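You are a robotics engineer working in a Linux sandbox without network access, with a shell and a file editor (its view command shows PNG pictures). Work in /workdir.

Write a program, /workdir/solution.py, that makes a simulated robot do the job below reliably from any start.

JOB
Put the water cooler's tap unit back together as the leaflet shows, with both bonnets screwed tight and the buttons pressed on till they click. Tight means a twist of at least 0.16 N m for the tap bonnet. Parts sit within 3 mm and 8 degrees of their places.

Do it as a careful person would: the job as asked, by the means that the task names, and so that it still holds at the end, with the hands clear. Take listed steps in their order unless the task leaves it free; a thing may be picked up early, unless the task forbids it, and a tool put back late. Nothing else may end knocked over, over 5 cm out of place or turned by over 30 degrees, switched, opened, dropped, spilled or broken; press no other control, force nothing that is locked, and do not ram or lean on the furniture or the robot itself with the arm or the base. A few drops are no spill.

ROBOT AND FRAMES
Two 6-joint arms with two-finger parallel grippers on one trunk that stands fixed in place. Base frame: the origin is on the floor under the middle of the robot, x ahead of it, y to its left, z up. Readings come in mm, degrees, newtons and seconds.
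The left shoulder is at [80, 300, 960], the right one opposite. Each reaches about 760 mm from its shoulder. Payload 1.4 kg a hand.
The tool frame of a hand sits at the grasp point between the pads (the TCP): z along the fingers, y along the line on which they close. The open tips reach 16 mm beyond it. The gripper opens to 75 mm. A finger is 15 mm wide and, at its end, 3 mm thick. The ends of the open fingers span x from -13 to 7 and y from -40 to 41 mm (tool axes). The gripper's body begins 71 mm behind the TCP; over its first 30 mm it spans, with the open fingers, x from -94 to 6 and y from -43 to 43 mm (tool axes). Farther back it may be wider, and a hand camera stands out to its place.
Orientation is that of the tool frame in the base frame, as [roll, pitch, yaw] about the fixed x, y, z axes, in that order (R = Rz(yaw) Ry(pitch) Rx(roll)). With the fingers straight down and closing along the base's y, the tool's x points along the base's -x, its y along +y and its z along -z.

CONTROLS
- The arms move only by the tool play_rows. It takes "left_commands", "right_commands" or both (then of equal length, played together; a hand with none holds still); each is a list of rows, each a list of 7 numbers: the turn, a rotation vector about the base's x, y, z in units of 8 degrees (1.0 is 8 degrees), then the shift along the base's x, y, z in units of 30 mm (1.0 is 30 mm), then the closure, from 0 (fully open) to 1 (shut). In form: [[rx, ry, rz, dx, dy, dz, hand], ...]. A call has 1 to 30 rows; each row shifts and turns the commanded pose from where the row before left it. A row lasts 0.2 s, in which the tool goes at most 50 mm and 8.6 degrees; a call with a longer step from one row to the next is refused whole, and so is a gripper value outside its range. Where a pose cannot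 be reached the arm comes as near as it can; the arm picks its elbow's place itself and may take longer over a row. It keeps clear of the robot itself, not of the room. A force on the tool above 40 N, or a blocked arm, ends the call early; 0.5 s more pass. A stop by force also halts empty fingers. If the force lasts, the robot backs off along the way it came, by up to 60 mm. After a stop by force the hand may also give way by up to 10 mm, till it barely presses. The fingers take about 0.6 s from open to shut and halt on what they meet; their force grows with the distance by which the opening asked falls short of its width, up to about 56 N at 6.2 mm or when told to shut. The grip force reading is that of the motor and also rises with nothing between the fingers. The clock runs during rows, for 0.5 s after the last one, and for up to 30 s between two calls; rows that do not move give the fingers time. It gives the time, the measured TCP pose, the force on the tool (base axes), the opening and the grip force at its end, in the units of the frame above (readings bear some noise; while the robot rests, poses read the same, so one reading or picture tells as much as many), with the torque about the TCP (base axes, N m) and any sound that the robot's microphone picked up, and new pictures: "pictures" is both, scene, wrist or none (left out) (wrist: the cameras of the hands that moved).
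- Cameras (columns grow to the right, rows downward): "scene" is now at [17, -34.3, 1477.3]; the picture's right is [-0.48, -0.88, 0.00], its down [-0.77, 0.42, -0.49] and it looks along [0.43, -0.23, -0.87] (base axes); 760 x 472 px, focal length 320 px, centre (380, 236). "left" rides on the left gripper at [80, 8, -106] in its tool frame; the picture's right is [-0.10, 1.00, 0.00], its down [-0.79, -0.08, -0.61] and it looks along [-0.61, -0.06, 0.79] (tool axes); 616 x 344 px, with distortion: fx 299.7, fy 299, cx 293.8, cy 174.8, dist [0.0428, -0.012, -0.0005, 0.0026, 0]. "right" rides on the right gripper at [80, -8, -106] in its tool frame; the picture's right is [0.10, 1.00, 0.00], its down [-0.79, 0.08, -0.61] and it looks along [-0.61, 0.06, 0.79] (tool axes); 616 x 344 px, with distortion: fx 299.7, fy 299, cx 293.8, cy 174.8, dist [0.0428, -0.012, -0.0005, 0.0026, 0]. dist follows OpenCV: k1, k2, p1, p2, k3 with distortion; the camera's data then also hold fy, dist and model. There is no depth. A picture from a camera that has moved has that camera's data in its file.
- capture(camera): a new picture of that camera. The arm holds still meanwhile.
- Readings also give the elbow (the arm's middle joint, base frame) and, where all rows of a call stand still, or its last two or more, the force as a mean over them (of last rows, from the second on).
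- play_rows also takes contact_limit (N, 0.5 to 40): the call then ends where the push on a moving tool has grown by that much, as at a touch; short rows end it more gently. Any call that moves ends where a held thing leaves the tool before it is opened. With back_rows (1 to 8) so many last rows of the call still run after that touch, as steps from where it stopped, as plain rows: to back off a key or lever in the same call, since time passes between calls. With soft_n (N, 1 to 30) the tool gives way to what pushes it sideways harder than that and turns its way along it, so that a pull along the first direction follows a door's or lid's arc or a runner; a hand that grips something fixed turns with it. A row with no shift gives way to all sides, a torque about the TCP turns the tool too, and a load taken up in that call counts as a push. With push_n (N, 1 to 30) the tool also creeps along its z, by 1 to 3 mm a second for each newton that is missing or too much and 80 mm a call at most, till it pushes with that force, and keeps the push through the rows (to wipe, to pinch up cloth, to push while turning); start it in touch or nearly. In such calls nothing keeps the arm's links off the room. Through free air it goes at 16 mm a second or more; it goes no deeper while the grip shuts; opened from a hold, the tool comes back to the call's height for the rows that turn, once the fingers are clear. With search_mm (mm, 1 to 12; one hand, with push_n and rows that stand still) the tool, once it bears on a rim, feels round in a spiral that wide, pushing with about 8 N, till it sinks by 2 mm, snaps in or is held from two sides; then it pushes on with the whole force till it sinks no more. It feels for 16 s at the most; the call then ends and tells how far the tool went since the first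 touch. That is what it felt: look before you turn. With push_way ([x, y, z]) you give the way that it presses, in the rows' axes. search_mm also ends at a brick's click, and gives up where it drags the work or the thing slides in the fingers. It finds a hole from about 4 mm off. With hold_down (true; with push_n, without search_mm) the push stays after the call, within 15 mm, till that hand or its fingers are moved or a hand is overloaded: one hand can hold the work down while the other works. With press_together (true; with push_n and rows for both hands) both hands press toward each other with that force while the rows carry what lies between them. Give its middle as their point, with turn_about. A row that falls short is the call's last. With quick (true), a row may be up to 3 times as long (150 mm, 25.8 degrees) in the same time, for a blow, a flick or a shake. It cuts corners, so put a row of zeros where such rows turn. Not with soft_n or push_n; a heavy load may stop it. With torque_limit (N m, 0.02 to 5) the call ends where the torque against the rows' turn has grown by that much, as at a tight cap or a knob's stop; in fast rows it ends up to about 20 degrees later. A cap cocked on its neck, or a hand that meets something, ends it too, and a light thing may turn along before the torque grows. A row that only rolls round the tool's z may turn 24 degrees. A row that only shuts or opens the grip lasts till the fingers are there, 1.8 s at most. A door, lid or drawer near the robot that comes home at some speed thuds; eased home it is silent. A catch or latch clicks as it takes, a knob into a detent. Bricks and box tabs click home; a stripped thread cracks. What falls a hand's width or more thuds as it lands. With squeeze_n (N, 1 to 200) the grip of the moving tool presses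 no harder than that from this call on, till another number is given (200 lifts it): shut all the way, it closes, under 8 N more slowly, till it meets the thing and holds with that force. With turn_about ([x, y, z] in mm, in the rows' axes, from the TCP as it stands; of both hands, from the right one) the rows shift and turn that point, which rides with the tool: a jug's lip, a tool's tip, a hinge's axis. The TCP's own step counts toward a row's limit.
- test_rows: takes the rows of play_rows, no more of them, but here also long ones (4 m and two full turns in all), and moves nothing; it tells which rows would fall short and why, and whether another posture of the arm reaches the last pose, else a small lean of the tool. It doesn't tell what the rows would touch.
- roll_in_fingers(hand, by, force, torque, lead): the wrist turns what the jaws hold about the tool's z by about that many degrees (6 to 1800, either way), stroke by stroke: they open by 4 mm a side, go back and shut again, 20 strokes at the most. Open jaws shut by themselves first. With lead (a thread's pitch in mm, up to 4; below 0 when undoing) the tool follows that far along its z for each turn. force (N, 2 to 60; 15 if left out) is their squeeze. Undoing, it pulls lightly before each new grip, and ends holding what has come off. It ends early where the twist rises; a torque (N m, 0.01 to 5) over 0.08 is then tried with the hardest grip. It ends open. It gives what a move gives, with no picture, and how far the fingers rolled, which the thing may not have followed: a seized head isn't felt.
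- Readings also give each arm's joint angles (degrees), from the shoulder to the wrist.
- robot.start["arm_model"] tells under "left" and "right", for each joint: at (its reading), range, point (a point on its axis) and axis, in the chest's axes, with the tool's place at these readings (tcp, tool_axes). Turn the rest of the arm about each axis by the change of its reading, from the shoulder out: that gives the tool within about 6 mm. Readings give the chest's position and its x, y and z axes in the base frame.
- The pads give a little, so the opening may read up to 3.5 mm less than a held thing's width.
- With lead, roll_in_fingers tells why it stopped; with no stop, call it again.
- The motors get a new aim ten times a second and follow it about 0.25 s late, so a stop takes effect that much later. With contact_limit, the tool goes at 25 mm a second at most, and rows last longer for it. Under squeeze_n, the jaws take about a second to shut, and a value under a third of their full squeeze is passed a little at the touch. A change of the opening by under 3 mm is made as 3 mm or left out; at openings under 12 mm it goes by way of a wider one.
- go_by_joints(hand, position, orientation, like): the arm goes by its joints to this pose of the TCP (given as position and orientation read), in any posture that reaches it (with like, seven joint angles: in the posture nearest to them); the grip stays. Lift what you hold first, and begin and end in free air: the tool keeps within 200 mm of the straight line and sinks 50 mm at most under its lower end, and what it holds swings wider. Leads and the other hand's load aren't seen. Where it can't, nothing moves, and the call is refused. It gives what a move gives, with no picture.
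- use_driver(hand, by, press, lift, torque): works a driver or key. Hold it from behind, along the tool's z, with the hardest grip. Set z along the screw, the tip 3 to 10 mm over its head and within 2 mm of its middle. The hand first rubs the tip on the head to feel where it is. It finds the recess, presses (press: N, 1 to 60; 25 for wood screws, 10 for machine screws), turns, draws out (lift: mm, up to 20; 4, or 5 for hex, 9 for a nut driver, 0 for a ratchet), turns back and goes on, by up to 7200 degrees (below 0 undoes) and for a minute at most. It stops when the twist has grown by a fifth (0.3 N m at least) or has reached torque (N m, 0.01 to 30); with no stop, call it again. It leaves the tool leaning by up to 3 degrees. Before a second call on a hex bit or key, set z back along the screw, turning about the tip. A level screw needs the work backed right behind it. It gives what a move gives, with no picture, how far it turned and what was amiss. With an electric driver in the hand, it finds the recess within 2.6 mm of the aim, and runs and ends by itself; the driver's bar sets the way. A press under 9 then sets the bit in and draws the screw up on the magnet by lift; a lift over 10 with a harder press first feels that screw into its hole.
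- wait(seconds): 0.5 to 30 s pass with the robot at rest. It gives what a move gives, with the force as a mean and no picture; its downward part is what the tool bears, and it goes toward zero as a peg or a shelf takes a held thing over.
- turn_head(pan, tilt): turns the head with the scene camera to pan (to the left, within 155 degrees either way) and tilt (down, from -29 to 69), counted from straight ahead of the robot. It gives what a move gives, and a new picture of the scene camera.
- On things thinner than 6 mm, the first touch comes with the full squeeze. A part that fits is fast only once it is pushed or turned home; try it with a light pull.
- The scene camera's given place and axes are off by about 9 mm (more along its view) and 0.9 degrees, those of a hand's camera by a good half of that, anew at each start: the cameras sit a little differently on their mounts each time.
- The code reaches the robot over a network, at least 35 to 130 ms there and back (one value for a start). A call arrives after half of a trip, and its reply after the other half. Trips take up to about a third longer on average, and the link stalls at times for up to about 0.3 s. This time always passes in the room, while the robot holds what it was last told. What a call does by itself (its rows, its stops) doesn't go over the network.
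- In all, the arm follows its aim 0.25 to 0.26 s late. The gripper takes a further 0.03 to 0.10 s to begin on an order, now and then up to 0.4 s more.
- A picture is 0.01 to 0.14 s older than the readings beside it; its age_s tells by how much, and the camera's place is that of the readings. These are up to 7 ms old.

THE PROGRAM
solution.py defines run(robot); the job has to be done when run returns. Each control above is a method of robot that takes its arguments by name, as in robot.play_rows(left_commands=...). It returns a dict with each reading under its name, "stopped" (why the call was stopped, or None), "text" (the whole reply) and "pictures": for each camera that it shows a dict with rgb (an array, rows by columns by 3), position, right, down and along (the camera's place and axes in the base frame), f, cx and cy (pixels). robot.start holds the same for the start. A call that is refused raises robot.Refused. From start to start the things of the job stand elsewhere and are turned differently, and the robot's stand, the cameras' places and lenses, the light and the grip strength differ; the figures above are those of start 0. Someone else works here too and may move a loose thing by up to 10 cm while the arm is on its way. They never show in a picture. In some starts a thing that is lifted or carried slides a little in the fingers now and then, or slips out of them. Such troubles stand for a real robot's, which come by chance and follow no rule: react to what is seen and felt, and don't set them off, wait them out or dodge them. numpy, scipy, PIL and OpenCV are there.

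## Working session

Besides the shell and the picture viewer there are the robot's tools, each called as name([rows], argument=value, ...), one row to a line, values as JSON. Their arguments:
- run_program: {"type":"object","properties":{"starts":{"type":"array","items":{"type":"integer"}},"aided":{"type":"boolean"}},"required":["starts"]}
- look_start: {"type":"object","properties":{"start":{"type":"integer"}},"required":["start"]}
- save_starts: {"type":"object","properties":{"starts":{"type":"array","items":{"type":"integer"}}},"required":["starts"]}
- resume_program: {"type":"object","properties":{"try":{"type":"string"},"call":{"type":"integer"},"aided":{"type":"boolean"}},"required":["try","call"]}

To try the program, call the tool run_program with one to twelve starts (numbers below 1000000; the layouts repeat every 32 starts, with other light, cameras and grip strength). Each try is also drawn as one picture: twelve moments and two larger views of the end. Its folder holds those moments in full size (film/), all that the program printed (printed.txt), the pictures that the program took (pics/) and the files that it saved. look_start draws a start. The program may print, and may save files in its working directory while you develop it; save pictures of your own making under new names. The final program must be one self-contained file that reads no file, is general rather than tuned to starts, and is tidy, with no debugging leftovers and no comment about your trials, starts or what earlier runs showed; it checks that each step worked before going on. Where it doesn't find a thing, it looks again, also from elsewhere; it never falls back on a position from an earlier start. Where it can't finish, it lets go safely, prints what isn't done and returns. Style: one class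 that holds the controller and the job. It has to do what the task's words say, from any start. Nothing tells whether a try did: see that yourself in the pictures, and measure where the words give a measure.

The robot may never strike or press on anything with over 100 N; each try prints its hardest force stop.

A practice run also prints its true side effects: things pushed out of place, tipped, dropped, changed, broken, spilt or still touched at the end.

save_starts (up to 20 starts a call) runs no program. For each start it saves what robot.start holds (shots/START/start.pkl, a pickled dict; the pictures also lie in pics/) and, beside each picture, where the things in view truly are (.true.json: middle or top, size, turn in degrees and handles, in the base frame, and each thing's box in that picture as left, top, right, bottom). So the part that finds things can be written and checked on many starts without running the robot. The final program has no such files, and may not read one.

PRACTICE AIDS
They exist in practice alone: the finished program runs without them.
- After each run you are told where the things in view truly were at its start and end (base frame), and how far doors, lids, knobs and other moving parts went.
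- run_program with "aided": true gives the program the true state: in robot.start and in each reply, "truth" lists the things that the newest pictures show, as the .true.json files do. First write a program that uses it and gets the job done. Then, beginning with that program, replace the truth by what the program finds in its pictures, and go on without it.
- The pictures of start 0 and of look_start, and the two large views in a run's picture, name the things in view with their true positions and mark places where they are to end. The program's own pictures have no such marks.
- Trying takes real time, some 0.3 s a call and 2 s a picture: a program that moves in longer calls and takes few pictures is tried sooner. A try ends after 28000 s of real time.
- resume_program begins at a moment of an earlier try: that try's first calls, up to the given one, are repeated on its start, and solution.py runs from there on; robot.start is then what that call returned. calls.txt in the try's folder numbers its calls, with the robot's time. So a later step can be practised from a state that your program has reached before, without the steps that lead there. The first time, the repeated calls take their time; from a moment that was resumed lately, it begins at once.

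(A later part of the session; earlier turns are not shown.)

```bash
cd /workdir && cat src/f_job.py
```

```text
    # ------------------------------------------------------------ looking

    def observe(self, hand, target, prefer, ranges=(220, 290, 370), room=30, keep_clear=()):
        """Brings a hand's camera to see the target clear of the fingers, along a line that prefer rates high."""
        if hand.opening < 70:
            self.set_opening(hand, 75)
        obstacles, points = np.array([*self.obstacles(hand), *keep_clear]), self.hand_points(hand.opening)
        camera, options = self.local(hand.camera), []
        ray = camera[:3, :3] @ unit(np.array([0, -0.18, 1]))
        for distance, lean, swing in product(ranges, range(-24, 61, 12), range(-60, 61, 15)):
            axes = tool_axes(azimuth(target - hand.shoulder) + swing * DEG, lean * DEG)
            frame = pose(axes, target - carry(axes, camera[:3, 3] + distance * ray))
            joints = backward(self.base(hand), frame)
            if self.spare(hand, joints, frame) > 4:
                ease = 1 - 0.05 * joints[4] ** 2 - 0.05 * joints[5] ** 2 - max(55 - joints[2] / DEG, 0) / 100
                options.append((prefer(carry(axes, ray)) * ease / distance ** 0.7, frame, joints))
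        failures = 0
        for _, frame, joints in sorted(options, key=lambda option: -option[0]):
            sight = np.linspace((frame @ camera)[:3, 3], target, 60)[:-8]
            if distances(obstacles, sight).min() > 4 and self.clearance(hand, joints, points, obstacles, 70) > room:
                failures += 1
                if self.travel(hand, frame) or failures == 3:
                    break
        return failures and np.abs(self.miss(hand, frame, PAD)[3:]).max() < 30

    def recheck(self, views, thing, others=()):
        """Fits a thing where it should be and, if that fits badly, where it may have slid to.

        Returns whether the pictures show it.
        """
        need, before = self.least_support(thing), (self.state, self.doubt.copy())
        support = self.fit(views, [thing, *others], need)
        if not 0 <= support < need + 0.25:
            return support > 0
        after, (self.state, self.doubt) = (self.state, self.doubt), before
        if thing is self.unit:
            self.loosen(thing, (0, 0, 3), (5, 5, 0))
            if views[0].camera.parent.arm:
                drift = views[0].camera.parent.states[6:12]
                self.doubt[drift, drift] += (2 * DRIFT) ** 2
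        elif thing.parent.arm:
            self.loosen(thing, (2, 8, 2), (4, 0.4, 4), PAD)
        elif thing.parent is self.unit:
            self.loosen(thing, (6, 6, 2), (2, 2, 4))
        else:
            self.loosen(thing, (0, 0, 10), (8, 8, 0), carry(self.local(thing), thing.model.middle))
        better = max(support, need) + 0.12
        if self.fit(views, [thing, *others], better, 2) >= better:
            return True
        self.state, self.doubt = after
        return support >= need

    @staticmethod
    def least_support(thing):
        return 0.35 if thing.name in ('pan', 'spring') else 0.5

    def sight(self, hand):
        """Takes a picture and places the camera by the unit and mat."""
        view = self.look(hand.camera)
        if hand.opening > 4 and not hand.held:
            self.fit([view], hand.fingers)
        self.recheck([view], self.unit, [self.mat])
        return view

    def study(self, part, hands, guide=None):
        """Fits a part to fresh pictures of these hands' cameras. Returns whether they show it."""
        views = [self.sight(hand) for hand in hands]
        if guide:
            self.fit(views, [guide], self.least_support(guide))
        return self.recheck(views, part)

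    def look_from_head(self):
        for hand in self.hands:
            self.park(hand)
        return self.open_view('scene', self.take_reply(self.robot.turn_head(pan=0, tilt=58))['pictures']['scene'])

    def look_down(self, target, ranges):
        """Charted pictures, one or none, of a place on the table from above."""
        for hand in sorted(self.hands, key=lambda hand: -hand.side * target[1]):
            self.park(self.other(hand))
            if not hand.held and self.observe(hand, target, lambda ray: ray[2] ** 2, ranges):
                return [self.chart(self.sight(hand))]
        return []

    def calibrate(self, hand):
        """Learns an arm's errors from pictures of the unit."""
        good = 0
        for x, y, slope in ((-60, 40, 0.6), (0, 0, 0.85), (-40, 90, 0.5), (-100, 0, 0.8), (-60, -40, 0.7)):
            target = carry(self.where(self.unit), [x, y * hand.side, 70])
            if self.observe(hand, target, lambda ray: 1 - abs(ray[2] + slope), (310, 380), 35 if good else 60):
                view = self.look(hand.camera)
                self.fit([view], hand.fingers)
                good += self.fit([view], [self.unit, self.mat], 0.76, 12) >= 0.76
                if good == 2:
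                    return
        self.insist(good, f'the {hand.name} camera did not find the unit')

    def survey(self):
        """Finds the unit, the arms' errors and the parts."""
        for _ in range(3):
            overview = self.look_from_head()
            if self.find_mat(overview):
                break
        self.loosen(self.mat, 0, (6, 6, 0))
        views = []
        for hand in self.hands:
            self.park(self.other(hand))
            self.calibrate(hand)
        for side, (x, y) in product((-1, 1), SURVEY_SPOTS):
            views += self.look_down(carry(self.where(self.mat), [x, y * side, 10]), (310, 380))
        views.append(self.overview())
        for part in self.parts:
            found = self.locate(views, part, RESTS[part.kind][:1])
            if found and found[0][0] > 1.5 and part.kind != 'bonnet':
                self.lay(part, found[0][1], 3, 1.5)
            else:
                self.inspect(views, part, found, RESTS[part.kind][:1])
        for part in self.parts:
            if not part.known:
                self.hunt(part, views)
        self.surveyed = True

    def inspect(self, views, part, found, rests):
        """Looks closely at likely places of a part, and adds the pictures to the views."""
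        for _, frame in found:
            close = [] if part.known else self.look_down(carry(frame, part.model.middle), (210, 260, 320))
            views += close
            if close:
                self.confirm(close[0], part, frame, rests)

    def overview(self):
        view = self.look_from_head()
        self.recheck([view], self.unit, [self.mat])
        return self.chart(view)

    def hunt(self, part, views=()):
        """Looks for a part from more and more places, beginning where it was last seen."""
        mat, last, views = self.where(self.mat), self.where(part)[:3, 3], [*views] or [self.overview()]
        spots = [carry(mat, [x, y * side, 10]) for x, y in SURVEY_SPOTS + SPARE_SPOTS for side in (1, -1)]
        spots = sorted([last * [1, 1, 0] + (TABLE + 10) * Z, *spots], key=lambda spot: np.linalg.norm(spot - last))
        for first in range(0, len(spots), 3):
            for spot in spots[first:first + 3]:
                views += self.look_down(spot, (310, 380))
            self.inspect(views, part, self.locate(views, part, RESTS[part.kind]), RESTS[part.kind])
            if part.known:
                return

    # ------------------------------------------------------------ taking and laying down

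    def approach(self, hand, part, hold, opening):
        """Brings the open fingers round a part, looking at it on the way."""
        def goal(distance):
            return self.backed_off(self.where(part) @ hold, distance)

        self.park(self.other(hand))
        self.set_opening(hand, opening)
        self.insist(self.travel(hand, goal(75)) or self.travel(hand, goal(50)), f'found no way to the {part.name}')
        planned = goal(0)
        for distance in (30, 8, 0):
            if part.parent is self.mat:
                self.loosen(part, 0, (0.5, 0.5, 0))
            if not self.study(part, [hand]) and distance == 30 and part.parent is self.mat:
                part.known = False
            self.insist(part.known and np.linalg.norm((goal(0) - planned)[:3, 3]) < 10, f'the {part.name} has moved')
            self.insist(not distance or self.glide(hand, goal(distance)), f'the way to the {part.name} is blocked')
            self.settle(hand, goal(distance), PAD, (2, 2, 2, 1.5, 1.5, 1.5) if distance else (1.5, 1.5, 1.5, 0.8, 0.8, 0.8), 5)
        self.insist(np.abs(self.miss(hand, goal(0), PAD)[3:]).max() < 3, f'the hand did not reach the {part.name}')

    def grips(self, hand, width):
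        return max(width - 4.5, 1) < hand.opening < width + 2

    def shut(self, hand, part, grasp):
        self.set_opening(hand, 0, squeeze_n=SQUEEZE[part.kind])
        if not self.grips(hand, grasp.width) or SQUEEZE[part.kind] < 200:
            self.set_opening(hand, 0)
        if not self.grips(hand, grasp.width):
            self.set_opening(hand, grasp.width + 2 * GAP)
            self.insist(False, f'the fingers missed the {part.name}')

    def take(self, move):
        hand, part, grasp = move.hand, move.part, move.grasp
        self.approach(hand, part, move.spin @ grasp.hold, grasp.width + 2 * GAP)
        self.shut(hand, part, grasp)
        if part.parent is self.mat:
            part.home = self.local(part)
        off = inverse(self.where(hand)) @ self.where(part) @ move.spin @ grasp.hold
        centred = pose(turn(Y * rotation_vector(off)[1]), carry(off, PAD) * [1, 0, 1]) @ shift(*-PAD)
        self.put(part, hand, self.where(hand) @ centred @ inverse(grasp.hold), (0.7, 1.5, 0.7), (0.6, 0.25, 0.6), PAD)
        hand.held, hand.move = part, move
        self.carry_on(move, self.glide(hand, shift(z=20) @ self.where(hand)))
        self.glide(hand, self.backed_off(self.where(hand), 30))
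        self.carry_on(move, True)
        self.study(part, [hand])

    def carry_on(self, move, arrived):
        """Checks a stage of a carry, and allows for a little sliding in the fingers."""
        self.insist(self.grips(move.hand, move.grasp.width), f'the {move.part.name} slipped out')
        self.insist(arrived, f'the way with the {move.part.name} is blocked')
        self.loosen(move.part, (0.2, 1, 0.2), (0.4, 0.05, 0.4), PAD)

    def destination(self, move):
        """Where the part is to go. A seat follows the part that it rests on or slides over."""
        if move.side is None:
            return self.where(self.mat) @ move.target
        frame = np.eye(4)
        if move.guide:
            guide = self.local(move.guide)
            top = carry(guide, Z * move.guide.model.corners[:, 2].max())
            frame = shift(top[0], top[1] - move.side * TAP_SPACING) @ turn(Z * azimuth(guide[:3, 0]) * (not move.side))
        return self.where(self.unit) @ frame @ move.aside @ move.target

    def goal(self, move, height):
        return shift(z=height) @ self.destination(move) @ inverse(self.local(move.part))

    def foot(self, move):
        return self.local(move.part)[:3, 3]

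    def height(self, move):
        return self.where(move.part)[2, 3] - self.destination(move)[2, 3]

    def release(self, move, frame, parent, turns, shifts):
        """Opens the fingers round a part that is then expected at frame, and draws back."""
        hand = move.hand
        self.put(move.part, parent, frame, turns, shifts)
        hand.held = None
        self.set_opening(hand, move.grasp.width + 2 * GAP - 2)
        self.insist(self.glide(hand, self.backed_off(self.where(hand), 50)), 'the hand did not get clear')

    def lay_down(self, move):
        hand, part = move.hand, move.part
        self.park(self.other(hand))
        self.carry_on(move, self.travel(hand, self.goal(move, 40)))
        self.study(part, [hand])
        self.carry_on(move, self.glide(hand, self.goal(move, 10)))
        self.study(part, [hand])
        self.settle(hand, self.goal(move, 4), PAD, (1.5, 1.5, 3, 3, 3, 1), 4)
        self.lower(move, -0.5, 3)
        level = self.destination(move)
        self.release(move, shift(*(self.where(part) - level)[:2, 3]) @ level, self.mat, (0, 0, 3), (2, 2, 0.2))
        self.study(part, [hand])

    # ------------------------------------------------------------ seating

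    def watch(self, move):
        """Looks at the part and its seat with both hands' cameras. The grille hides too much of the pan."""
        return self.study(move.part, self.hands, None if move.part.kind == 'grille' else move.guide)

    def post_observer(self, move):
        hand, target = move.hand, self.destination(move)[:3, 3] + Z * min(SEATS[move.part.kind][1], 30)
        across, steep = unit(carry(self.where(hand), PAD) - self.where(hand.camera)[:3, 3]), not move.side
        keep_clear = [bounds(self.goal(move, 0), piece.corners) for piece in PALM.pieces + STALK.pieces]
        self.observe(self.other(hand), target, lambda ray: (1 - (ray @ across) ** 2) * np.hypot(*ray[:2]) ** 0.5
                     * (min(-ray[2], 0.7) if steep else 1), keep_clear=keep_clear)

    def align(self, move, height):
        """Holds the part over its seat, till fresh pictures no longer change the aim."""
        allowed = (0.5, 1.5, 0.3, 0.5, 0.4, 1.2) if move.part.model.radius > 50 else (1.5, 1.5, 8, 0.35, 0.35, 1.2)
        for attempt in range(5):
            before = self.miss(move.hand, self.goal(move, height), self.foot(move))
            self.watch(move)
            change = self.miss(move.hand, self.goal(move, height), self.foot(move)) - before
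            self.settle(move.hand, self.goal(move, height), self.foot(move), allowed)
            if np.hypot(*change[3:5]) < 0.7 and np.hypot(*before[3:5]) < 2:
                break

    def lower(self, move, height, play=0.5):
        """Sinks the part in short steps, which keeps the push light, till it is at height or sinks no more."""
        allowed, stalls = (2, 2, 0.5 if move.part.model.radius > 50 else 8, play, play, 1.2), 0
        while stalls < 2 and self.height(move) > height + 0.6:
            before = self.height(move)
            self.nudge(move.hand, self.goal(move, max(before - 6, height - 1 - stalls)), self.foot(move), allowed, learn=0)
            self.insist(self.grips(move.hand, move.grasp.width), f'the {move.part.name} slipped out')
            stalls = stalls + 1 if self.height(move) > before - 0.7 else 0

    def tuck(self, move):
        """Draws a tilted tray part forward till its low edge is at the rim, so that it falls in squarely."""
        allowed = (1, 2, 0.3, 0.5, 0.6, 1) if move.part.model.radius > 50 else (2, 2, 8, 0.5, 0.5, 1)
        for pull in (1, 2):
            move.aside[0, 3] = -pull * TUCKS[move.part.kind]
            self.settle(move.hand, self.goal(move, max(self.height(move), 0.5)), self.foot(move), allowed, 2, learn=0)
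            self.watch(move)
            if self.low_edge(move)[:, 0].max() < 0.7:
                break

    def low_edge(self, move):
        """For each end of a held part, how far its lowest front point is behind and above its place."""
        corners = move.part.model.corners[move.part.model.corners[:, 2] < 3]
        home = self.destination(move) @ inverse(move.aside @ move.target) @ seat(move.part.kind, move.side)
        placed = carry(inverse(home) @ self.where(move.part), corners)
        left = placed[:, 1] > placed[:, 1].mean()
        return np.array([placed[left].min(0), placed[~left].min(0)])[:, ::2] - corners.min(0)[::2]

    def is_home(self, move):
        """Whether a held part has clicked, or has sunk into its seat at both ends."""
        if move.part.kind == 'button':
            return 'snap' in self.sounds
        behind, above = self.low_edge(move).T
        return above.max() < HOME[move.part.kind] and -4 < behind.min() <= behind.max() < (1.2 if move.part.kind in TUCKS else 4)

    def mate(self, move):
        """Brings a held part home, trying again a little aside where it stays on a rim."""
        hand, part, depth = move.hand, move.part, SEATS[move.part.kind][1]
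        self.park(self.other(hand))
        self.carry_on(move, any(self.travel(hand, self.goal(move, depth + rise)) for rise in (22, 14, 7)))
        self.study(part, [hand])
        self.carry_on(move, self.glide(hand, self.goal(move, depth + 6)))
        self.post_observer(move)
        for aside in ((0, 0), (0, 0), (0, 0.8), (0, -0.8), (0.8, 0), (-0.8, 0)):
            move.aside, self.sounds = shift(*aside) @ shift(1.2 * TUCKS.get(part.kind, 0)), ''
            self.align(move, depth + 3)
            if part.kind == 'bonnet':
                self.lower(move, 20, 1)
                self.align(move, 19)
                self.lower(move, 12)
                self.settle(hand, self.goal(move, 12), self.foot(move), (1, 1, 8, 0.4, 0.4, 2), 3)
            self.lower(move, 0)
            for force in PRESSES.get(part.kind, ()):
                if 'snap' not in self.sounds:
                    self.press(hand, force, self.foot(move))
            self.let_up(hand)
            self.loosen(self.unit, (0, 0, 0.2), (0.3, 0.3, 0))
            if move.guide:
                self.loosen(move.guide, (0, 0, 0.1), (0.3, 0.3, 0))
            self.carry_on(move, True)
            self.tuck(move) if part.kind in TUCKS else self.watch(move)
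            if self.is_home(move):
                return
            self.carry_on(move, self.glide(hand, shift(z=depth + 5 - self.height(move)) @ self.where(hand), learn=0))
        self.insist(False, f'the {part.name} did not go home')

    def misplacement(self, part, side):
        """How far a part is from its seat: sideways and upward in mm, and its tilt in degrees."""
        off = inverse(self.where(self.unit) @ seat(part.kind, side)) @ self.where(part)
        middle = carry(off, part.model.middle) - part.model.middle
        return np.array([np.hypot(*middle[:2]), middle[2], np.arccos(min(off[2, 2], 1)) / DEG])

    def leave_seated(self, move):
        """Lets go of a part on its seat and checks that it sits."""
        part, frame = move.part, self.where(self.unit) @ seat(move.part.kind, move.side)
        big = part.model.radius > 50
        self.release(move, frame, self.unit, (2, 1.5, 0.5) if big else (3, 3, 0), (0.8, 0.8, 1.5))
        seen = self.watch(move)
        if not seen:
            self.observe(move.hand, frame[:3, 3] + 15 * Z, lambda ray: 1 - abs(ray[2] + 0.6))
            part.known = self.study(part, [move.hand])
        self.insist(part.known, f'the {part.name} fell off its seat')
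        self.insist((self.misplacement(part, move.side) < SITS[part.kind]).all(), f'the {part.name} sits askew')
        if part.kind == 'pan':
            found = inverse(frame) @ self.where(part)
            level = shift(*found[:2, 3].clip(-1.5, 1.5)) @ turn(Z * wrap(2 * azimuth(found[:3, 0])) / 2)
            self.put(part, self.unit, frame @ level, (0, 0, 0.3), (0.6, 0.6, 0.1))

    # ------------------------------------------------------------ screwing

    def twist(self, hand, part, angle, step, force, limit):
        """Turns the gripped bonnet clockwise, pressing it down. Gives the angle reached and whether it jammed."""
        axis, start = shift(*self.where(part)[:3, 3]), self.where(hand)
        path = [backward(self.base(hand), axis @ turn(-Z * turned) @ inverse(axis) @ start)
                for turned in np.linspace(0, angle, int(np.ceil(angle / DEG / step - 0.01)) + 1)]
        self.insist(not np.isnan(path).any(), 'the turn is out of reach')
        self.press(hand, force, PAD)
        bends = np.array([self.bend(hand, joints, force, PAD) for joints in path[1:]])
        done = self.follow(hand, path[1:], learn=0, lead=bends, torque_limit=limit)
        self.let_up(hand)
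        return -rotation_vector(self.where(hand) @ inverse(start))[2], not done

    def start_thread(self, move):
        """Gives the bonnet its first turn as far as there is room, then lets go."""
        hand, part = move.hand, move.part
        self.park(self.other(hand))
        axis, obstacles, angle = shift(*self.where(part)[:3, 3]), self.obstacles(hand), 0
        while angle < 60 * DEG and self.rate_pose(hand, axis @ turn(-Z * (angle + 10 * DEG)) @ inverse(axis) @ self.where(hand),
                                                  STROKE_OPENING, obstacles):
            angle += 10 * DEG
        if angle:
            self.twist(hand, part, angle, 2, 4, 0.2)
        self.release(move, self.where(self.unit) @ shift(z=7) @ seat('bonnet', move.side), self.unit, (1, 1, 0), (0.4, 0.4, 2))

    def screw(self, part, side):
        """Turns a bonnet down stroke by stroke, till a fresh grip can't turn it any farther."""
        hand, grasp, first, last = self.plan_strokes(part)

        def tool(spin):
            return shift(*self.where(part)[:3, 3]) @ turn(Z * spin) @ grasp.hold

        self.approach(hand, part, inverse(self.where(part)) @ tool(first), STROKE_OPENING)
        jammed, total = False, 0
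        while total < 5.5 * 2 * np.pi:
            self.shut(hand, part, grasp)
            yaw = azimuth(self.local(self.unit)[:3, 0])
            if jammed:
                turned, tight = self.twist(hand, part, 12 * DEG, 0.6, 8, 0.28)
            else:
                turned, tight = self.twist(hand, part, first - last, 3, 6, 0.18)
            total += max(turned, 20 * DEG)
            self.set_opening(hand, STROKE_OPENING)
            self.loosen(self.unit, (0, 0, 1.5 if jammed or tight else 0.3), (0.4, 0.4, 0), carry(self.local(self.unit), self.local(part)[:3, 3]))
            self.loosen(part, 0, (0, 0, 0.5))
            if jammed or tight:
                self.study(part, [hand])
            dragged = yaw - azimuth(self.local(self.unit)[:3, 0]) > 2 * DEG
            if (jammed and tight or dragged) and self.misplacement(part, side)[1] < 1.5:
                self.insist(self.glide(hand, self.backed_off(self.where(hand), 50)), 'the hand did not get clear')
                return
            jammed = tight and not jammed
            now = azimuth((self.where(hand) @ inverse(grasp.hold))[:3, 0])
            back = [backward(self.base(hand), tool(spin)) for spin in np.linspace(now, first, int(abs(first - now) / DEG / 6) + 2)[1:]]
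            self.insist(not np.isnan(back).any() and self.follow(hand, back), 'the way round the bonnet is blocked')
            self.study(part, [hand])
            self.settle(hand, tool(first), PAD, (1.5, 1.5, 5, 0.8, 0.8, 1.5), 3)
        self.insist(False, 'the bonnet does not get tight')

    # ------------------------------------------------------------ the job

    def recover(self):
        """After trouble: lays down what is still held and gets both hands clear."""
        for hand in self.hands:
            if hand.held and not self.grips(hand, hand.move.grasp.width):
                self.put(hand.held, self.mat, self.where(hand.held), 0, 0)
                hand.held.known, hand.held = False, None
            joints = self.true_joints(hand)
            if self.clearance(hand, joints, self.hand_points(hand.opening, hand.held), self.obstacles(hand)) < 15:
                self.glide(hand, shift(z=30) @ self.where(hand) if hand.held else self.backed_off(self.where(hand), 45), learn=0)
        for hand in self.hands:
            if hand.held:
                part, key = hand.held, (hand.name, hand.move.number)
                stops = (self.best_move(part, {key: (20, np.eye(4))}, self.ways_to_take(part, frame)) for frame in self.free_rests(part))
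                stop = next(filter(None, stops), None)
                self.insist(stop, f'found no place to lay the {part.name} down')
                self.lay_down(stop)

    def advance(self, name, side):
        """Makes one carry of a step. Returns whether the step is then done."""
        started = self.placed.get((name, side))
        if not started:
            parts = [part for part in self.parts if part.name == name and not any(part is other for other in self.placed.values())]
            for part in parts:
                if not part.known:
                    self.hunt(part)
            parts = [part for part in parts if part.parent is self.unit and part.known] or [part for part in parts if part.known]
            self.insist(parts, f'the {name} is not to be seen')
            for hand in self.hands:
                self.park(hand)
            move = self.plan(parts, side)
            self.take(move)
            if move.side is None:
                self.lay_down(move)
                return False
            move.guide = self.placed.get((GUIDES.get(move.part.kind), side))
            self.mate(move)
            self.start_thread(move) if name == 'bonnet' else self.leave_seated(move)
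            self.placed[name, side] = move.part
        if name == 'bonnet':
            self.screw(self.placed[name, side], side)
        return True

    def install(self, name, side):
        for _ in range(10):
            try:
                self.recover()
                if not self.surveyed:
                    self.survey()
                if self.advance(name, side):
                    return True
            except (RuntimeError, self.robot.Refused) as trouble:
                print(f'{name}: {trouble}; trying again')
        return False

    def __init__(self, robot):
        self.robot, self.placed, self.surveyed, self.leeway = robot, {}, False, 0
        self.set_up_beliefs(robot.start)
        self.set_up_motion(robot.start)

    def run(self):
        self.assemble(STEPS)

    def assemble(self, steps):
        for number, (name, side) in enumerate(steps):
            if not self.install(name, side):
                print('Not done:', ', '.join(name for name, _ in steps[number:]))
                break
        else:
            print('The tap unit is assembled.')
        self.recover()
        for hand in self.hands:
            self.park(hand)
```

```bash
cd /workdir && cat src/b_models.py src/d_move.py
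```

```text
# ---------------------------------------------------------------- models
# A thing's origin is the middle of its foot, z up. The unit's origin is under its pan's middle,
# x towards its back wall.

TAP_SPACING, TAP_TOP = 52.1, 178.0


def finger_shape(side):
    outer = np.array([[6.3, 0.6, 15.9], [7.3, 2.2, 12.4], [5.9, 7.7, -9.6], [6.5, 9.7, -17.6],
                      [6.3, 16.3, -32.6], [6.3, 21, -43.6]])
    inner = np.array([[-2.2, 0, 15.6], [-7.4, 0, 12.4], [-20.7, 0.2, -2.6], [-34.7, 1.25, -17.6],
                      [-46.5, 2, -30.6], [-52, 2.6, -35.6]])
    cuts = np.stack([outer, inner, outer * [1, 0, 1] + inner * Y, inner + 2.5 * Y], axis=1)
    blanks = [np.vstack(cuts[:3]), np.vstack(cuts[2:]),
              np.vstack([cuts[5], block((-94, 6.5), (2, 25.5), (-71, -53))])]
    return shape([], [np.vstack([outer[::-1], inner]) * [1, side, 1]], [b * [1, side, 1] for b in blanks])


def unit_shape():
    solids = [soft_block((-48.3, 81.7), (-100, 100), (-20, 12.2), 3.3),
              soft_block((46, 80.2), (-95.3, 95.3), (0, 168.1), 6)]
    lines = [oblong((-29.8, 29.8), (-85.8, 85.8), 17.8), oblong((-33.9, 33.9), (-89.9, 89.9), 17.8)]
    blanks = []
    for side in (1, -1):
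        tap = shift(y=side * TAP_SPACING)
        solids += [carry(tap, lathe((13, 151.9), (13.3, TAP_TOP))),
                   carry(tap, lathe((4.1, 131.9), (6.5, 153), sides=16))]
        lines += [carry(tap, ring(9.3, TAP_TOP)), carry(tap, ring(13.1, 159))]
        blanks.append(carry(tap @ shift(z=160) @ turn(Y * np.pi / 2), lathe((6.5, 12), (6.5, 48), sides=8)))
    return shape(solids, [closed(line) for line in lines], blanks)


def pan_shape():
    walls = [block((-29, 29), (-85, 85), (0, 2))]
    for side in (1, -1):
        walls += [block((26.7 * side, 29 * side), (-85, 85), (0, 23.5)),
                  block((-29, 29), (82.7 * side, 85 * side), (0, 23.5))]
    body = np.vstack([oblong((-28.3, 28.3), (-84.2, 84.2), 0, 4.5), oblong((-29, 29), (-85, 85), 23.5, 4.5)])
    return shape([body, lathe((12.8, 3), (12.8, 6.8))], [closed(oblong((-26.7, 26.7), (-82.7, 82.7), 23.5, 3))], walls=walls)


def grille_shape():
    slots = [oblong((-18.9, 18.9), (side * (18 + 9 * k) - 1.85, side * (18 + 9 * k) + 1.85), 9)
             for k in range(7) for side in (1, -1)]
    lines = [closed(line) for line in [ring(6, 9), oblong((-29.1, 29.1), (-85.2, 85.2), 9, 5.3), *slots]]
    return shape([], lines, [block((-29, 29), (-85, 85), (5, 9), 5.3), block((-25.3, 25.3), (-81.3, 81.3), (0, 5))])


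FINGERS = [finger_shape(side) for side in (1, -1)]
PALM = shape([block((-94, 6), (-37, 37), (-91, -66)), block((-87, -1), (-43, 43), (-91, -71)),
              block((-93, -70), (-15, 15), (-109, -91)), lathe((28, -150), (28, -91), sides=12) - 44 * X])
STALK = shape([block((-17, 72), (-12, 12), (-126, -115)),
               np.array([[x, y, z] for x, z in ((80, -103), (98, -118), (85, -134), (67, -120)) for y in (-21, 21)], float)])
UNIT = unit_shape()
MAT = shape([], [closed(oblong((-223.5, 91.5), (-380, 380), 0))])
SHAPES = {
    'pan': pan_shape(),
    'float': shape([lathe((10.9, 0), (10.9, 13.6)), lathe((5, 13), (5, 21.2), (3.5, 23.7), sides=16)]),
    'grille': grille_shape(),
    'seal': shape([lathe((7.4, 0), (8.7, 2), (9.05, 21.8))], [closed(ring(3.35, 21.8))]),
    'plunger': shape([lathe((8.55, 11), (8.55, 14.9)), lathe((3.5, 14), (3.5, 50.2), (2.3, 52.9), sides=16),
                      lathe((1.9, 0), (2.9, 2.6), (2.9, 12), sides=16)]),
    'spring': shape([lathe((5.8, -0.2), (6.35, 1), (6.35, 16), (5.5, 17.3))]),
    'bonnet': shape([lathe((17.3, 0), (17.3, 41.7), (14.7, 46), sides=32)],
                    [closed(ring(14.4, 0)), closed(ring(4.2, 46))]),
    'button': shape([lathe((12.85, 0), (12.8, 13.1), (11.25, 15), (5, 16.7))]),
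}

# Balls that cover the arm up to the gripper: joint, centre in that joint's frame, radius.
ARM_BALLS = np.array([[1, 0, 0, z, 48] for z in range(0, 265, 44)]
                     + [[2, -min(z, 60), 0, z, 40] for z in range(35, 246, 35)]
                     + [[3, -50, 0, 35, 38], [3, -55, 0, 74, 42], [4, 0, 0, -5, 42], [4, 0, 0, 30, 30]], float)
MOUNT_PLATE = shape([block((-200, 172), (-405, 405), (798, 864))])
HEAD_POST = block((-60, 60), (-45, 45), (860, 1500))
TABLE_TOP = block((-260, 400), (-1500, 1500), (-60, 0))
# Kept clear, in the mat's frame: the wall, the leaflet and its stand, the next workplaces.
SURROUNDINGS = [(np.eye(4), block((285, 400), (-1500, 1500), (0, 900))),
                (np.eye(4), block((100, 300), (-213, 213), (0, 100))),
                (shift(98, 0, 100) @ turn(Y * 29 * DEG), block((0, 120), (-214, 214), (0, 306))),
                (np.eye(4), block((-110, 60), (455, 1200), (0, 205))),
                (np.eye(4), block((-260, 300), (440, 1200), (0, 15))),
                (np.eye(4), block((-260, 58), (-1200, -447), (0, 135))),
                (np.eye(4), block((90, 300), (-1200, -490), (0, 400)))]
# Sockets, pegs and rails that belong to the mat.
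SURROUNDINGS += [(shift(26, y), lathe((8, 0), (8, 12))) for y in (-235, 235)]
SURROUNDINGS += [(shift(-52, y), lathe((4, 0), (4, 6))) for y in (-166, 166)]
SURROUNDINGS += [(shift(0, y), block((-200, -117), (-4, 4), (0, 10))) for y in (-55, -156)]


def arm_balls(frames):
    joints = frames[ARM_BALLS[:, 0].astype(int)]
    return np.einsum('nab,nb->na', joints[:, :3, :3], ARM_BALLS[:, 1:4]) + joints[:, :3, 3]


# The joints read wrong by about this much, but such that the tool's place is right in one posture.
JOINT_ERROR = np.array([0.6, 1.0, 0.7, 3.5, 2.5, 2.5]) * DEG
TRUED_POSTURE = np.array([0, 20, 85, 75, 0, 0]) * DEG
HAND_MASS_CENTRE = np.array([-44, 0, -110])
FLEX = np.array([0, 0, 0, 0.007, 0.007, 0.007]) * DEG
DRIFT = np.array([0.12, 0.12, 0.12, 0.25, 0.3, 0.25]) * DEG
STIFFNESS = np.array([80, 80, 80, 10, 10, 10]) * 1000.0
FRICTION = np.array([0.22, 0.55, 0.45, 0.36, 0.3, 0.3]) * DEG


def grasp(spot, lean, width, spin=0.0, depth=11.0, merit=0.0):
    """Tool pose in a part's frame, leant by lean degrees, with the fingers reaching down to spot."""
    frame = tool_axes(spin * DEG, lean * DEG) @ shift(z=-depth)
    frame[:3, 3] += np.array(spot) - Z * carry(frame, FINGERS[0].pieces[0].corners)[:, 2].min()
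    return SimpleNamespace(hold=frame, width=width, lean=lean, merit=merit)


def round_grasps(low, width, leans, best):
    return [grasp((0, 0, low), lean, width, merit=-abs(lean - best) / 10) for lean in leans]


LEANS = (-20, 0, 15, 25, 35, 42, 48, 53)
SIDE_LEANS = (-52, -45, -35, -20, 0, 20, 35, 45, 52)
GRASPS = {
    'pan': [grasp((x, 83.8, 12), lean, 2.3) for x in (-12, 0) for lean in SIDE_LEANS]
    + [grasp((-27.8, y, 12), lean, 2.3, 90) for y in (-68, -40, 0, 40, 68) for lean in SIDE_LEANS],
    'float': round_grasps(14.5, 10, LEANS, 50),
    'grille': [grasp((0, y, 4.8), lean, 58, 90) for y in (0, 30, 55, 73) for lean in SIDE_LEANS],
    'seal': round_grasps(14.5, 18, LEANS, 40),
    'plunger': round_grasps(32, 7, LEANS + (65,), 40),
    'spring': round_grasps(5, 12.7, LEANS, 40),
    'bonnet': [grasp((0, 0, 18), lean, 34.6, depth=7, merit=-abs(lean - 70) / 20)
               for lean in (*range(40, 141, 10), *range(-140, -39, 10))],
    'button': round_grasps(3, 25.6, LEANS, 40) + round_grasps(7, 25.6, (56,), 20),
}
# Height of each part's foot in the unit, and how far it sinks from first touch to there.
SEATS = {'pan': (12.2, 6), 'float': (16.2, 3), 'grille': (31, 6), 'seal': (166, 12), 'plunger': (177, 11),
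         'spring': (192, 38), 'bonnet': (169, 62), 'button': (221.3, 9)}
PAD = np.array([0, 0, 11.0])
TILTS = {'pan': (10, 14, 18, 23), 'float': (9, 13, 17), 'grille': (10, 14, 18, 23)}
SQUEEZE = {'pan': 200, 'float': 20, 'grille': 200, 'seal': 20, 'plunger': 25, 'spring': 12, 'bonnet': 200, 'button': 200}


def resting(kind, tilt, lift=0.0):
    """Pose of a part that lies over the origin with its axis tilted by so many degrees."""
    frame = turn(Y * tilt * DEG) @ shift(*-SHAPES[kind].middle)
    return shift(z=lift - carry(frame, SHAPES[kind].corners)[:, 2].min()) @ frame


# How the parts are laid out, then how else they can come to lie.
RESTS = {'pan': [resting('pan', 0), resting('pan', 180)],
         'float': [resting('float', tilt) for tilt in (0, 90, 125)],
         'grille': [resting('grille', 0, 10), resting('grille', 0), resting('grille', 180)],
         'seal': [resting('seal', tilt) for tilt in (0, 90, 180)],
         'plunger': [resting('plunger', tilt) for tilt in (0, 98)],
         'spring': [resting('spring', tilt) for tilt in (0, 90)],
         'bonnet': [resting('bonnet', tilt) for tilt in (90, 0, 180)],
         'button': [resting('button', tilt) for tilt in (0, 90, 180)]}
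# Colours as logarithms against the mat's (brightness, red, blue), and how far the hues may stray.
COLOURS = {'pan': (-1.12, 0.37, -0.15, 0.13), 'grille': (0.28, 0.36, -0.18, 0.13), 'bonnet': (-0.88, 0.33, -0.14, 0.13),
           'float': (-0.66, 1.6, -0.95, 0.3), 'seal': (-0.74, 0.97, -1.33, 0.28), 'blue button': (-0.24, -0.1, 0.58, 0.2),
           'grey button': (0.24, 0.35, -0.16, 0.11), 'plunger': (0.18, 0.38, -0.32, 0.14), 'spring': (-0.18, 0.26, -0.11, 0.14)}
PARTS = ('blue button', 'seal', 'seal', 'float', 'grille', 'pan', 'bonnet', 'bonnet', 'plunger', 'plunger',
         'grey button', 'spring', 'spring')
TABLE_EDGE = -238.0
CELL = 2.0
CHART = np.dstack(np.broadcast_arrays(*np.mgrid[-270:270:CELL, -500:500:CELL], 14.0))


def chart_cell(point):
    return tuple(((point - CHART[0, 0])[:2] / CELL).astype(int).clip(0, np.array(CHART.shape[:2]) - 1))


# The leaflet's steps: the part and its tap (1 is cold, on the left; 0 is the drip tray).
STEPS = [('pan', 0), ('float', 0), ('grille', 0), *product(('seal', 'plunger', 'spring', 'bonnet'), (1, -1)),
         ('blue button', 1), ('grey button', -1)]
GUIDES = {'float': 'pan', 'grille': 'pan', 'spring': 'plunger', 'bonnet': 'plunger', 'button': 'plunger'}
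SURVEY_SPOTS = [(-150, 120), (-140, 330), (80, 300), (20, 170)]
SPARE_SPOTS = [(-60, 0), (-200, 0), (-200, 250), (-60, 400), (-60, 250), (150, 330), (40, 130)]
GAP = 5.0
STROKE_OPENING = 48.0


def seat(kind, side):
    """A part's final pose in the unit's frame."""
    return shift(0, side * TAP_SPACING, SEATS[kind][0])


# Pushes that bring a part home (N); how far above its seat it may be let go; how far off it may then sit.
TUCKS = {'pan': 1.7, 'float': 0.7, 'grille': 1.4}
PRESSES = {'seal': (6, 10), 'plunger': (6,), 'bonnet': (4,), 'button': (7, 11, 14, 17)}
HOME = {'pan': 3.5, 'float': 2, 'grille': 4, 'seal': 3, 'plunger': 3, 'spring': 6, 'bonnet': 10.5}
SITS = {'pan': (2.8, 1.8, 3), 'float': (2.8, 1.6, 6), 'grille': (2.8, 1.8, 3), 'seal': (3, 3, 12), 'plunger': (3, 3, 8),
        'spring': (4, 4, 15), 'button': (3, 3, 9)}

    # ------------------------------------------------------------ room to move

    def obstacles(self, hand, without=()):
        """All that this hand's arm must not touch."""
        boxes = [bounds(self.where(self.mat), TABLE_TOP), bounds(np.eye(4), HEAD_POST)]
        for thing in self.things:
            if thing.known and thing.parent is not hand and not any(thing is other for other in without):
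                frame = self.where(thing)
                boxes += [bounds(frame, piece.corners) for piece in thing.model.walls]
        other = self.other(hand)
        for centre, radius in zip(arm_balls(self.links(other)), ARM_BALLS[:, 4]):
            boxes.append(bounds(shift(*centre), lathe((radius, -radius), (radius, radius), sides=4)))
        return np.array(boxes)

    def other(self, hand):
        return self.hands[hand is self.hands[0]]

    def hand_points(self, opening, load=None, grasp=None):
        """Surface of the hand and its load in the tool's frame, each point with the room it needs."""
        tip, rest, palm = self.skins['hand']
        finger = np.vstack([tip, rest]) + [0, opening / 2, 0, 0]
        points = [finger, finger * [1, -1, 1, 1], palm]
        if load is not None:
            surface = carry(self.local(load) if grasp is None else grasp, self.skins[load.kind])
            points.append(np.pad(surface, ((0, 0), (0, 1))))
        return np.vstack(points)

    def clearance(self, hand, joints, points, obstacles, enough=40.0):
        frames = self.links(hand, joints)
        arm = (distances(obstacles, arm_balls(frames)[3:]) - ARM_BALLS[3:, 4]).min()
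        middle = (points[:, :3].min(0) + points[:, :3].max(0)) / 2
        size = np.linalg.norm(points[:, :3] - middle, axis=1).max()
        near = distances(obstacles, carry(frames[-1], [middle]))[:, 0] < size + enough
        if arm < 0 or not near.any():
            return min(arm, enough)
        return min(arm, enough, (distances(obstacles[near], carry(frames[-1], points[:, :3])) - points[:, 3]).min())

    def reach(self, hand, frame):
        """True joint angles for a tool pose, or None."""
        joints = backward(self.base(hand), frame)
        return joints if self.spare(hand, joints, frame) > 0 else None

    def spare(self, hand, joints, frame):
        """Degrees left to a joint's limit, or to where a straight elbow makes the readings useless."""
        left = slack(joints - self.joint_error(hand))
        if left > 0:
            unshifted = backward(hand.shoulder, frame)
            left = min(left, slack(unshifted) + 2 * DEG, 22 * DEG - abs(unshifted[2] - joints[2]))
        return left / DEG

    def way_is_free(self, hand, start, goal, points, obstacles, margins):
        """Walks a straight line of joint angles in strides that the clearance allows."""
        sweep = max(np.abs(goal - start) @ [750, 750, 500, 320, 250, 130], 1)
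        share = 0
        while share < 1:
            need = min(margins[0] + 0.08 * share * sweep, margins[1] + 0.08 * (1 - share) * sweep, 22)
            room = self.clearance(hand, start + share * (goal - start), points, obstacles, 70)
            if room < need:
                return False
            share += max(1.5 * (room - need), 12) / sweep
        return True

    def find_way(self, hand, goal):
        """Corners of a free way from the present joint angles to the goal, or None."""
        start, obstacles = self.true_joints(hand), self.obstacles(hand)
        points, random = self.hand_points(hand.opening, hand.held), np.random.default_rng(1)
        ends = [self.clearance(hand, joints, points, obstacles) - 3 for joints in (start, goal)]
        if self.way_is_free(hand, start, goal, points, obstacles, ends):
            return [goal]
        trees = [[([start], ends[0])], [([goal], ends[1])]]
        for attempt in range(800):
            mine, theirs = trees[attempt % 2], trees[1 - attempt % 2]
            path, margin = mine[random.integers(len(mine)) if attempt > 20 else 0]
            if attempt // 2 % 2:
                via = path[-1] + random.uniform(0, 0.7) * (theirs[0][0][0] - path[-1])
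                via += random.normal([0, -14, -8, 0, 0, 0], [12, 14, 14, 20, 12, 15]) * DEG * random.uniform(0.3, 1.6)
            else:
                step = random.normal([-50, 0, 55], [45, 35, 55]) * random.uniform(0.5, 1.6)
                via = backward(self.base(hand), shift(*step) @ self.links(hand, path[-1])[-1])
            if (slack(via - self.joint_error(hand)) < DEG or self.clearance(hand, via, points, obstacles) < 25
                    or not self.way_is_free(hand, path[-1], via, points, obstacles, (margin, 22))):
                continue
            mine.append((path + [via], 22))
            for rest, last in sorted(theirs, key=lambda node: len(node[0]) + np.linalg.norm(node[0][-1] - via))[:4]:
                if self.way_is_free(hand, via, rest[-1], points, obstacles, (22, last)):
                    way = path + [via] + rest[::-1]
                    return (way[::-1] if attempt % 2 else way)[1:]
        return None

    # ------------------------------------------------------------ moving

    def set_up_motion(self, start):
        def padded(points, room):
            return np.pad(points, ((0, 0), (0, 1)), constant_values=room)

        tip, *rest = FINGERS[0].pieces
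        self.skins = {kind: skin(model.walls, 10 if model.radius > 50 else 6) for kind, model in SHAPES.items()}
        self.skins['hand'] = padded(skin([tip], 4), 0), padded(skin(rest, 10), 1), padded(skin(PALM.pieces + STALK.pieces, 12), 2)
        for hand in self.hands:
            hand.command, hand.closure = self.tool_reading(hand, start), 0.0
            hand.sag, hand.friction = np.zeros(6), FRICTION.copy()
        self.reply, self.sounds = start, ''

    def take_reply(self, reply):
        self.reply = reply
        self.sounds += str(reply.get('heard', ''))
        for hand in self.hands:
            self.note_posture(hand, self.tool_reading(hand, reply), reply[hand.name + '_opening'])
        return reply

    def play(self, hand, aims, **options):
        """Sends joint aims as rows. Returns whether all of them ran."""
        steps, last = [], backward(hand.shoulder, hand.command)
        for aim in aims:
            count = int(np.nan_to_num(np.abs(aim - last) @ [750, 750, 500, 250, 200, 320]) / 100) + 1
            steps += list(np.linspace(np.where(np.isnan(last), aim, last), aim, count + 1)[1:])
            last = aim
        rows = []
        for aim in steps:
            frame = forward(hand.shoulder, aim)[-1]
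            row = np.r_[rotation_vector(frame @ inverse(hand.command)) / DEG / 8, (frame - hand.command)[:3, 3] / 30]
            parts = int(max(np.linalg.norm(row[:3]), np.linalg.norm(row[3:]) / 1.5)) + 1
            rows += [[*map(float, row / parts), hand.closure]] * parts
            hand.command = frame
        for first in range(0, len(rows), 30):
            reply = self.take_reply(self.robot.play_rows(**{hand.name + '_commands': rows[first:first + 30]}, **options))
            if reply['stopped'] or 'commanded pose is now' in reply['text'] or 'out of reach' in reply['text']:
                hand.command = self.tool_reading(hand, reply)
                return False
        return True

    def follow(self, hand, path, learn=0.4, lead=0, **options):
        """Runs along true joint angles, leading each joint by its friction and by the force wanted."""
        path = np.array([self.true_joints(hand), *path])
        steps = np.diff(path, axis=0)
        way = np.tanh(steps / (0.03 * DEG)) * (np.ptp(path, axis=0) > 0.1 * DEG)
        aims = path[1:] - self.joint_error(hand) + hand.sag + way * hand.friction + lead
        aims = aims.clip(JOINT_LOW - 2 * DEG, JOINT_HIGH + 2 * DEG)
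        done = self.play(hand, aims, **options)
        if done and learn:
            lag = aims[-1] - hand.joints - hand.sag - way[-1] * hand.friction
            lag = lag.clip(-DEG, DEG) * (np.abs(way[-1]) > 0.9)
            hand.sag += learn * lag
            hand.friction = (hand.friction + 0.12 * lag * way[-1]).clip(0.4 * FRICTION, 2.2 * FRICTION)
        return done

    def travel(self, hand, frame):
        """Goes to a tool pose by a free way. Returns whether it got there."""
        goal = self.reach(hand, frame)
        return goal is not None and self.go(hand, goal)

    def go(self, hand, joints):
        way = self.find_way(hand, joints)
        if way is None:
            return False
        path, last = [], self.true_joints(hand)
        for corner in way:
            count = int(np.abs(corner - last) @ [750, 750, 500, 250, 200, 320] / (45 if hand.held else 70)) + 2
            eased = (1 - np.cos(np.linspace(0, np.pi, count + 1)[1:, None])) / 2
            path, last = path + list(last + (0.6 * eased + 0.4 * np.linspace(0, 1, count + 1)[1:, None]) * (corner - last)), corner
        return self.follow(hand, path, learn=0.6)

    def line(self, hand, goal, start=None, about=(0, 0, 0), stride=6.0):
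        """Joint angles along a straight line of a point on the tool."""
        start = self.where(hand) if start is None else start
        first, last = carry(start, about), carry(goal, about)
        spin = rotation_vector(goal @ inverse(start))
        count = int(max(np.linalg.norm(last - first), 90 * np.linalg.norm(spin)) / stride) + 1
        return [backward(self.base(hand), pose(turn(share * spin) @ start, first + share * (last - first))
                         @ shift(*-np.array(about))) for share in np.linspace(0, 1, count + 1)[1:]]

    def glide(self, hand, goal, about=(0, 0, 0), stride=6.0, **options):
        path = self.line(hand, goal, about=about, stride=stride)
        return not np.isnan(path).any() and self.follow(hand, path, **options)

    def miss(self, hand, goal, about):
        here = self.where(hand)
        return np.r_[rotation_vector(goal @ inverse(here)), carry(goal, about) - carry(here, about)]

    def nudge(self, hand, goal, about, allowed, **options):
        """Small move with as few joints as will do, since each joint that slips adds its own error."""
        joints, scale = self.true_joints(hand), np.array(allowed) * [DEG, DEG, DEG, 1, 1, 1]
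        frames = self.links(hand, joints)
        rates = joint_twists(frames, carry(frames[-1], about)) / scale[:, None]
        wanted, options_by_cost = self.miss(hand, goal, about) / scale, []
        for pattern in range(1, 64):
            used = pattern >> np.arange(6) & 1 > 0
            step = np.zeros(6)
            step[used] = np.linalg.lstsq(rates[:, used], wanted, rcond=1e-4)[0]
            scatter = used * np.where(np.abs(step) < 0.25 * DEG, 0.17, 0.12) * DEG
            cost = ((rates @ step - wanted) ** 2).sum() + ((rates * scatter) ** 2).sum()
            options_by_cost.append((cost + 100 * (slack(hand.joints + step) < -DEG), pattern, step))
        step = min(options_by_cost)[2]
        count = int(np.linalg.norm(wanted[3:] * scale[3:]) / 5) + 1
        return self.follow(hand, joints + np.linspace(0, 1, count + 1)[1:, None] * step, **options)

    def settle(self, hand, goal, about=(0, 0, 0), allowed=(1, 1, 1.5, 0.7, 0.7, 1), tries=8, **options):
        """Nudges till the tool's turn (degrees) and a point's place miss by no more than allowed."""
        scale = np.array(allowed) * [DEG, DEG, DEG, 1, 1, 1]
        for attempt in range(tries + 1):
            miss = np.abs(self.miss(hand, goal, about) / scale).max()
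            if miss < 1 + 0.06 * attempt:
                return True
            if attempt == tries or not self.nudge(hand, goal, about, allowed, **options):
                return False

    def set_opening(self, hand, opening, **options):
        hand.closure = float(np.clip(1 - opening / 75, 0, 1))
        rows = [[0.0] * 6 + [hand.closure]] * 2
        return self.take_reply(self.robot.play_rows(**{hand.name + '_commands': rows}, **options))

    def look(self, camera):
        return self.open_view(camera.name, self.robot.capture(camera=camera.name)['pictures'][camera.name])

    def press(self, hand, force, point, **options):
        """Pushes down at a point of the tool by bending the soft joints."""
        joints = self.true_joints(hand)
        ramp = np.linspace(0.2, 1, 6)[:, None] * self.bend(hand, joints, force, point)
        return self.follow(hand, [joints] * len(ramp), learn=0, lead=ramp, **options)

    def bend(self, hand, joints, force, point):
        frames = self.links(hand, joints)
        return -force * joint_twists(frames, carry(frames[-1], point))[5] / STIFFNESS

    def let_up(self, hand):
        self.follow(hand, [self.true_joints(hand)] * 2, learn=0)

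    @staticmethod
    def insist(condition, trouble):
        if not condition:
            raise RuntimeError(trouble)

    def park(self, hand):
        joints = np.array([40 * hand.side, 3, 88, 72, 0, 0]) * DEG
        if np.abs(hand.joints - joints).max() > 5 * DEG:
            self.insist(self.go(hand, joints + self.joint_error(hand)), f'the {hand.name} hand did not get out of the way')
```

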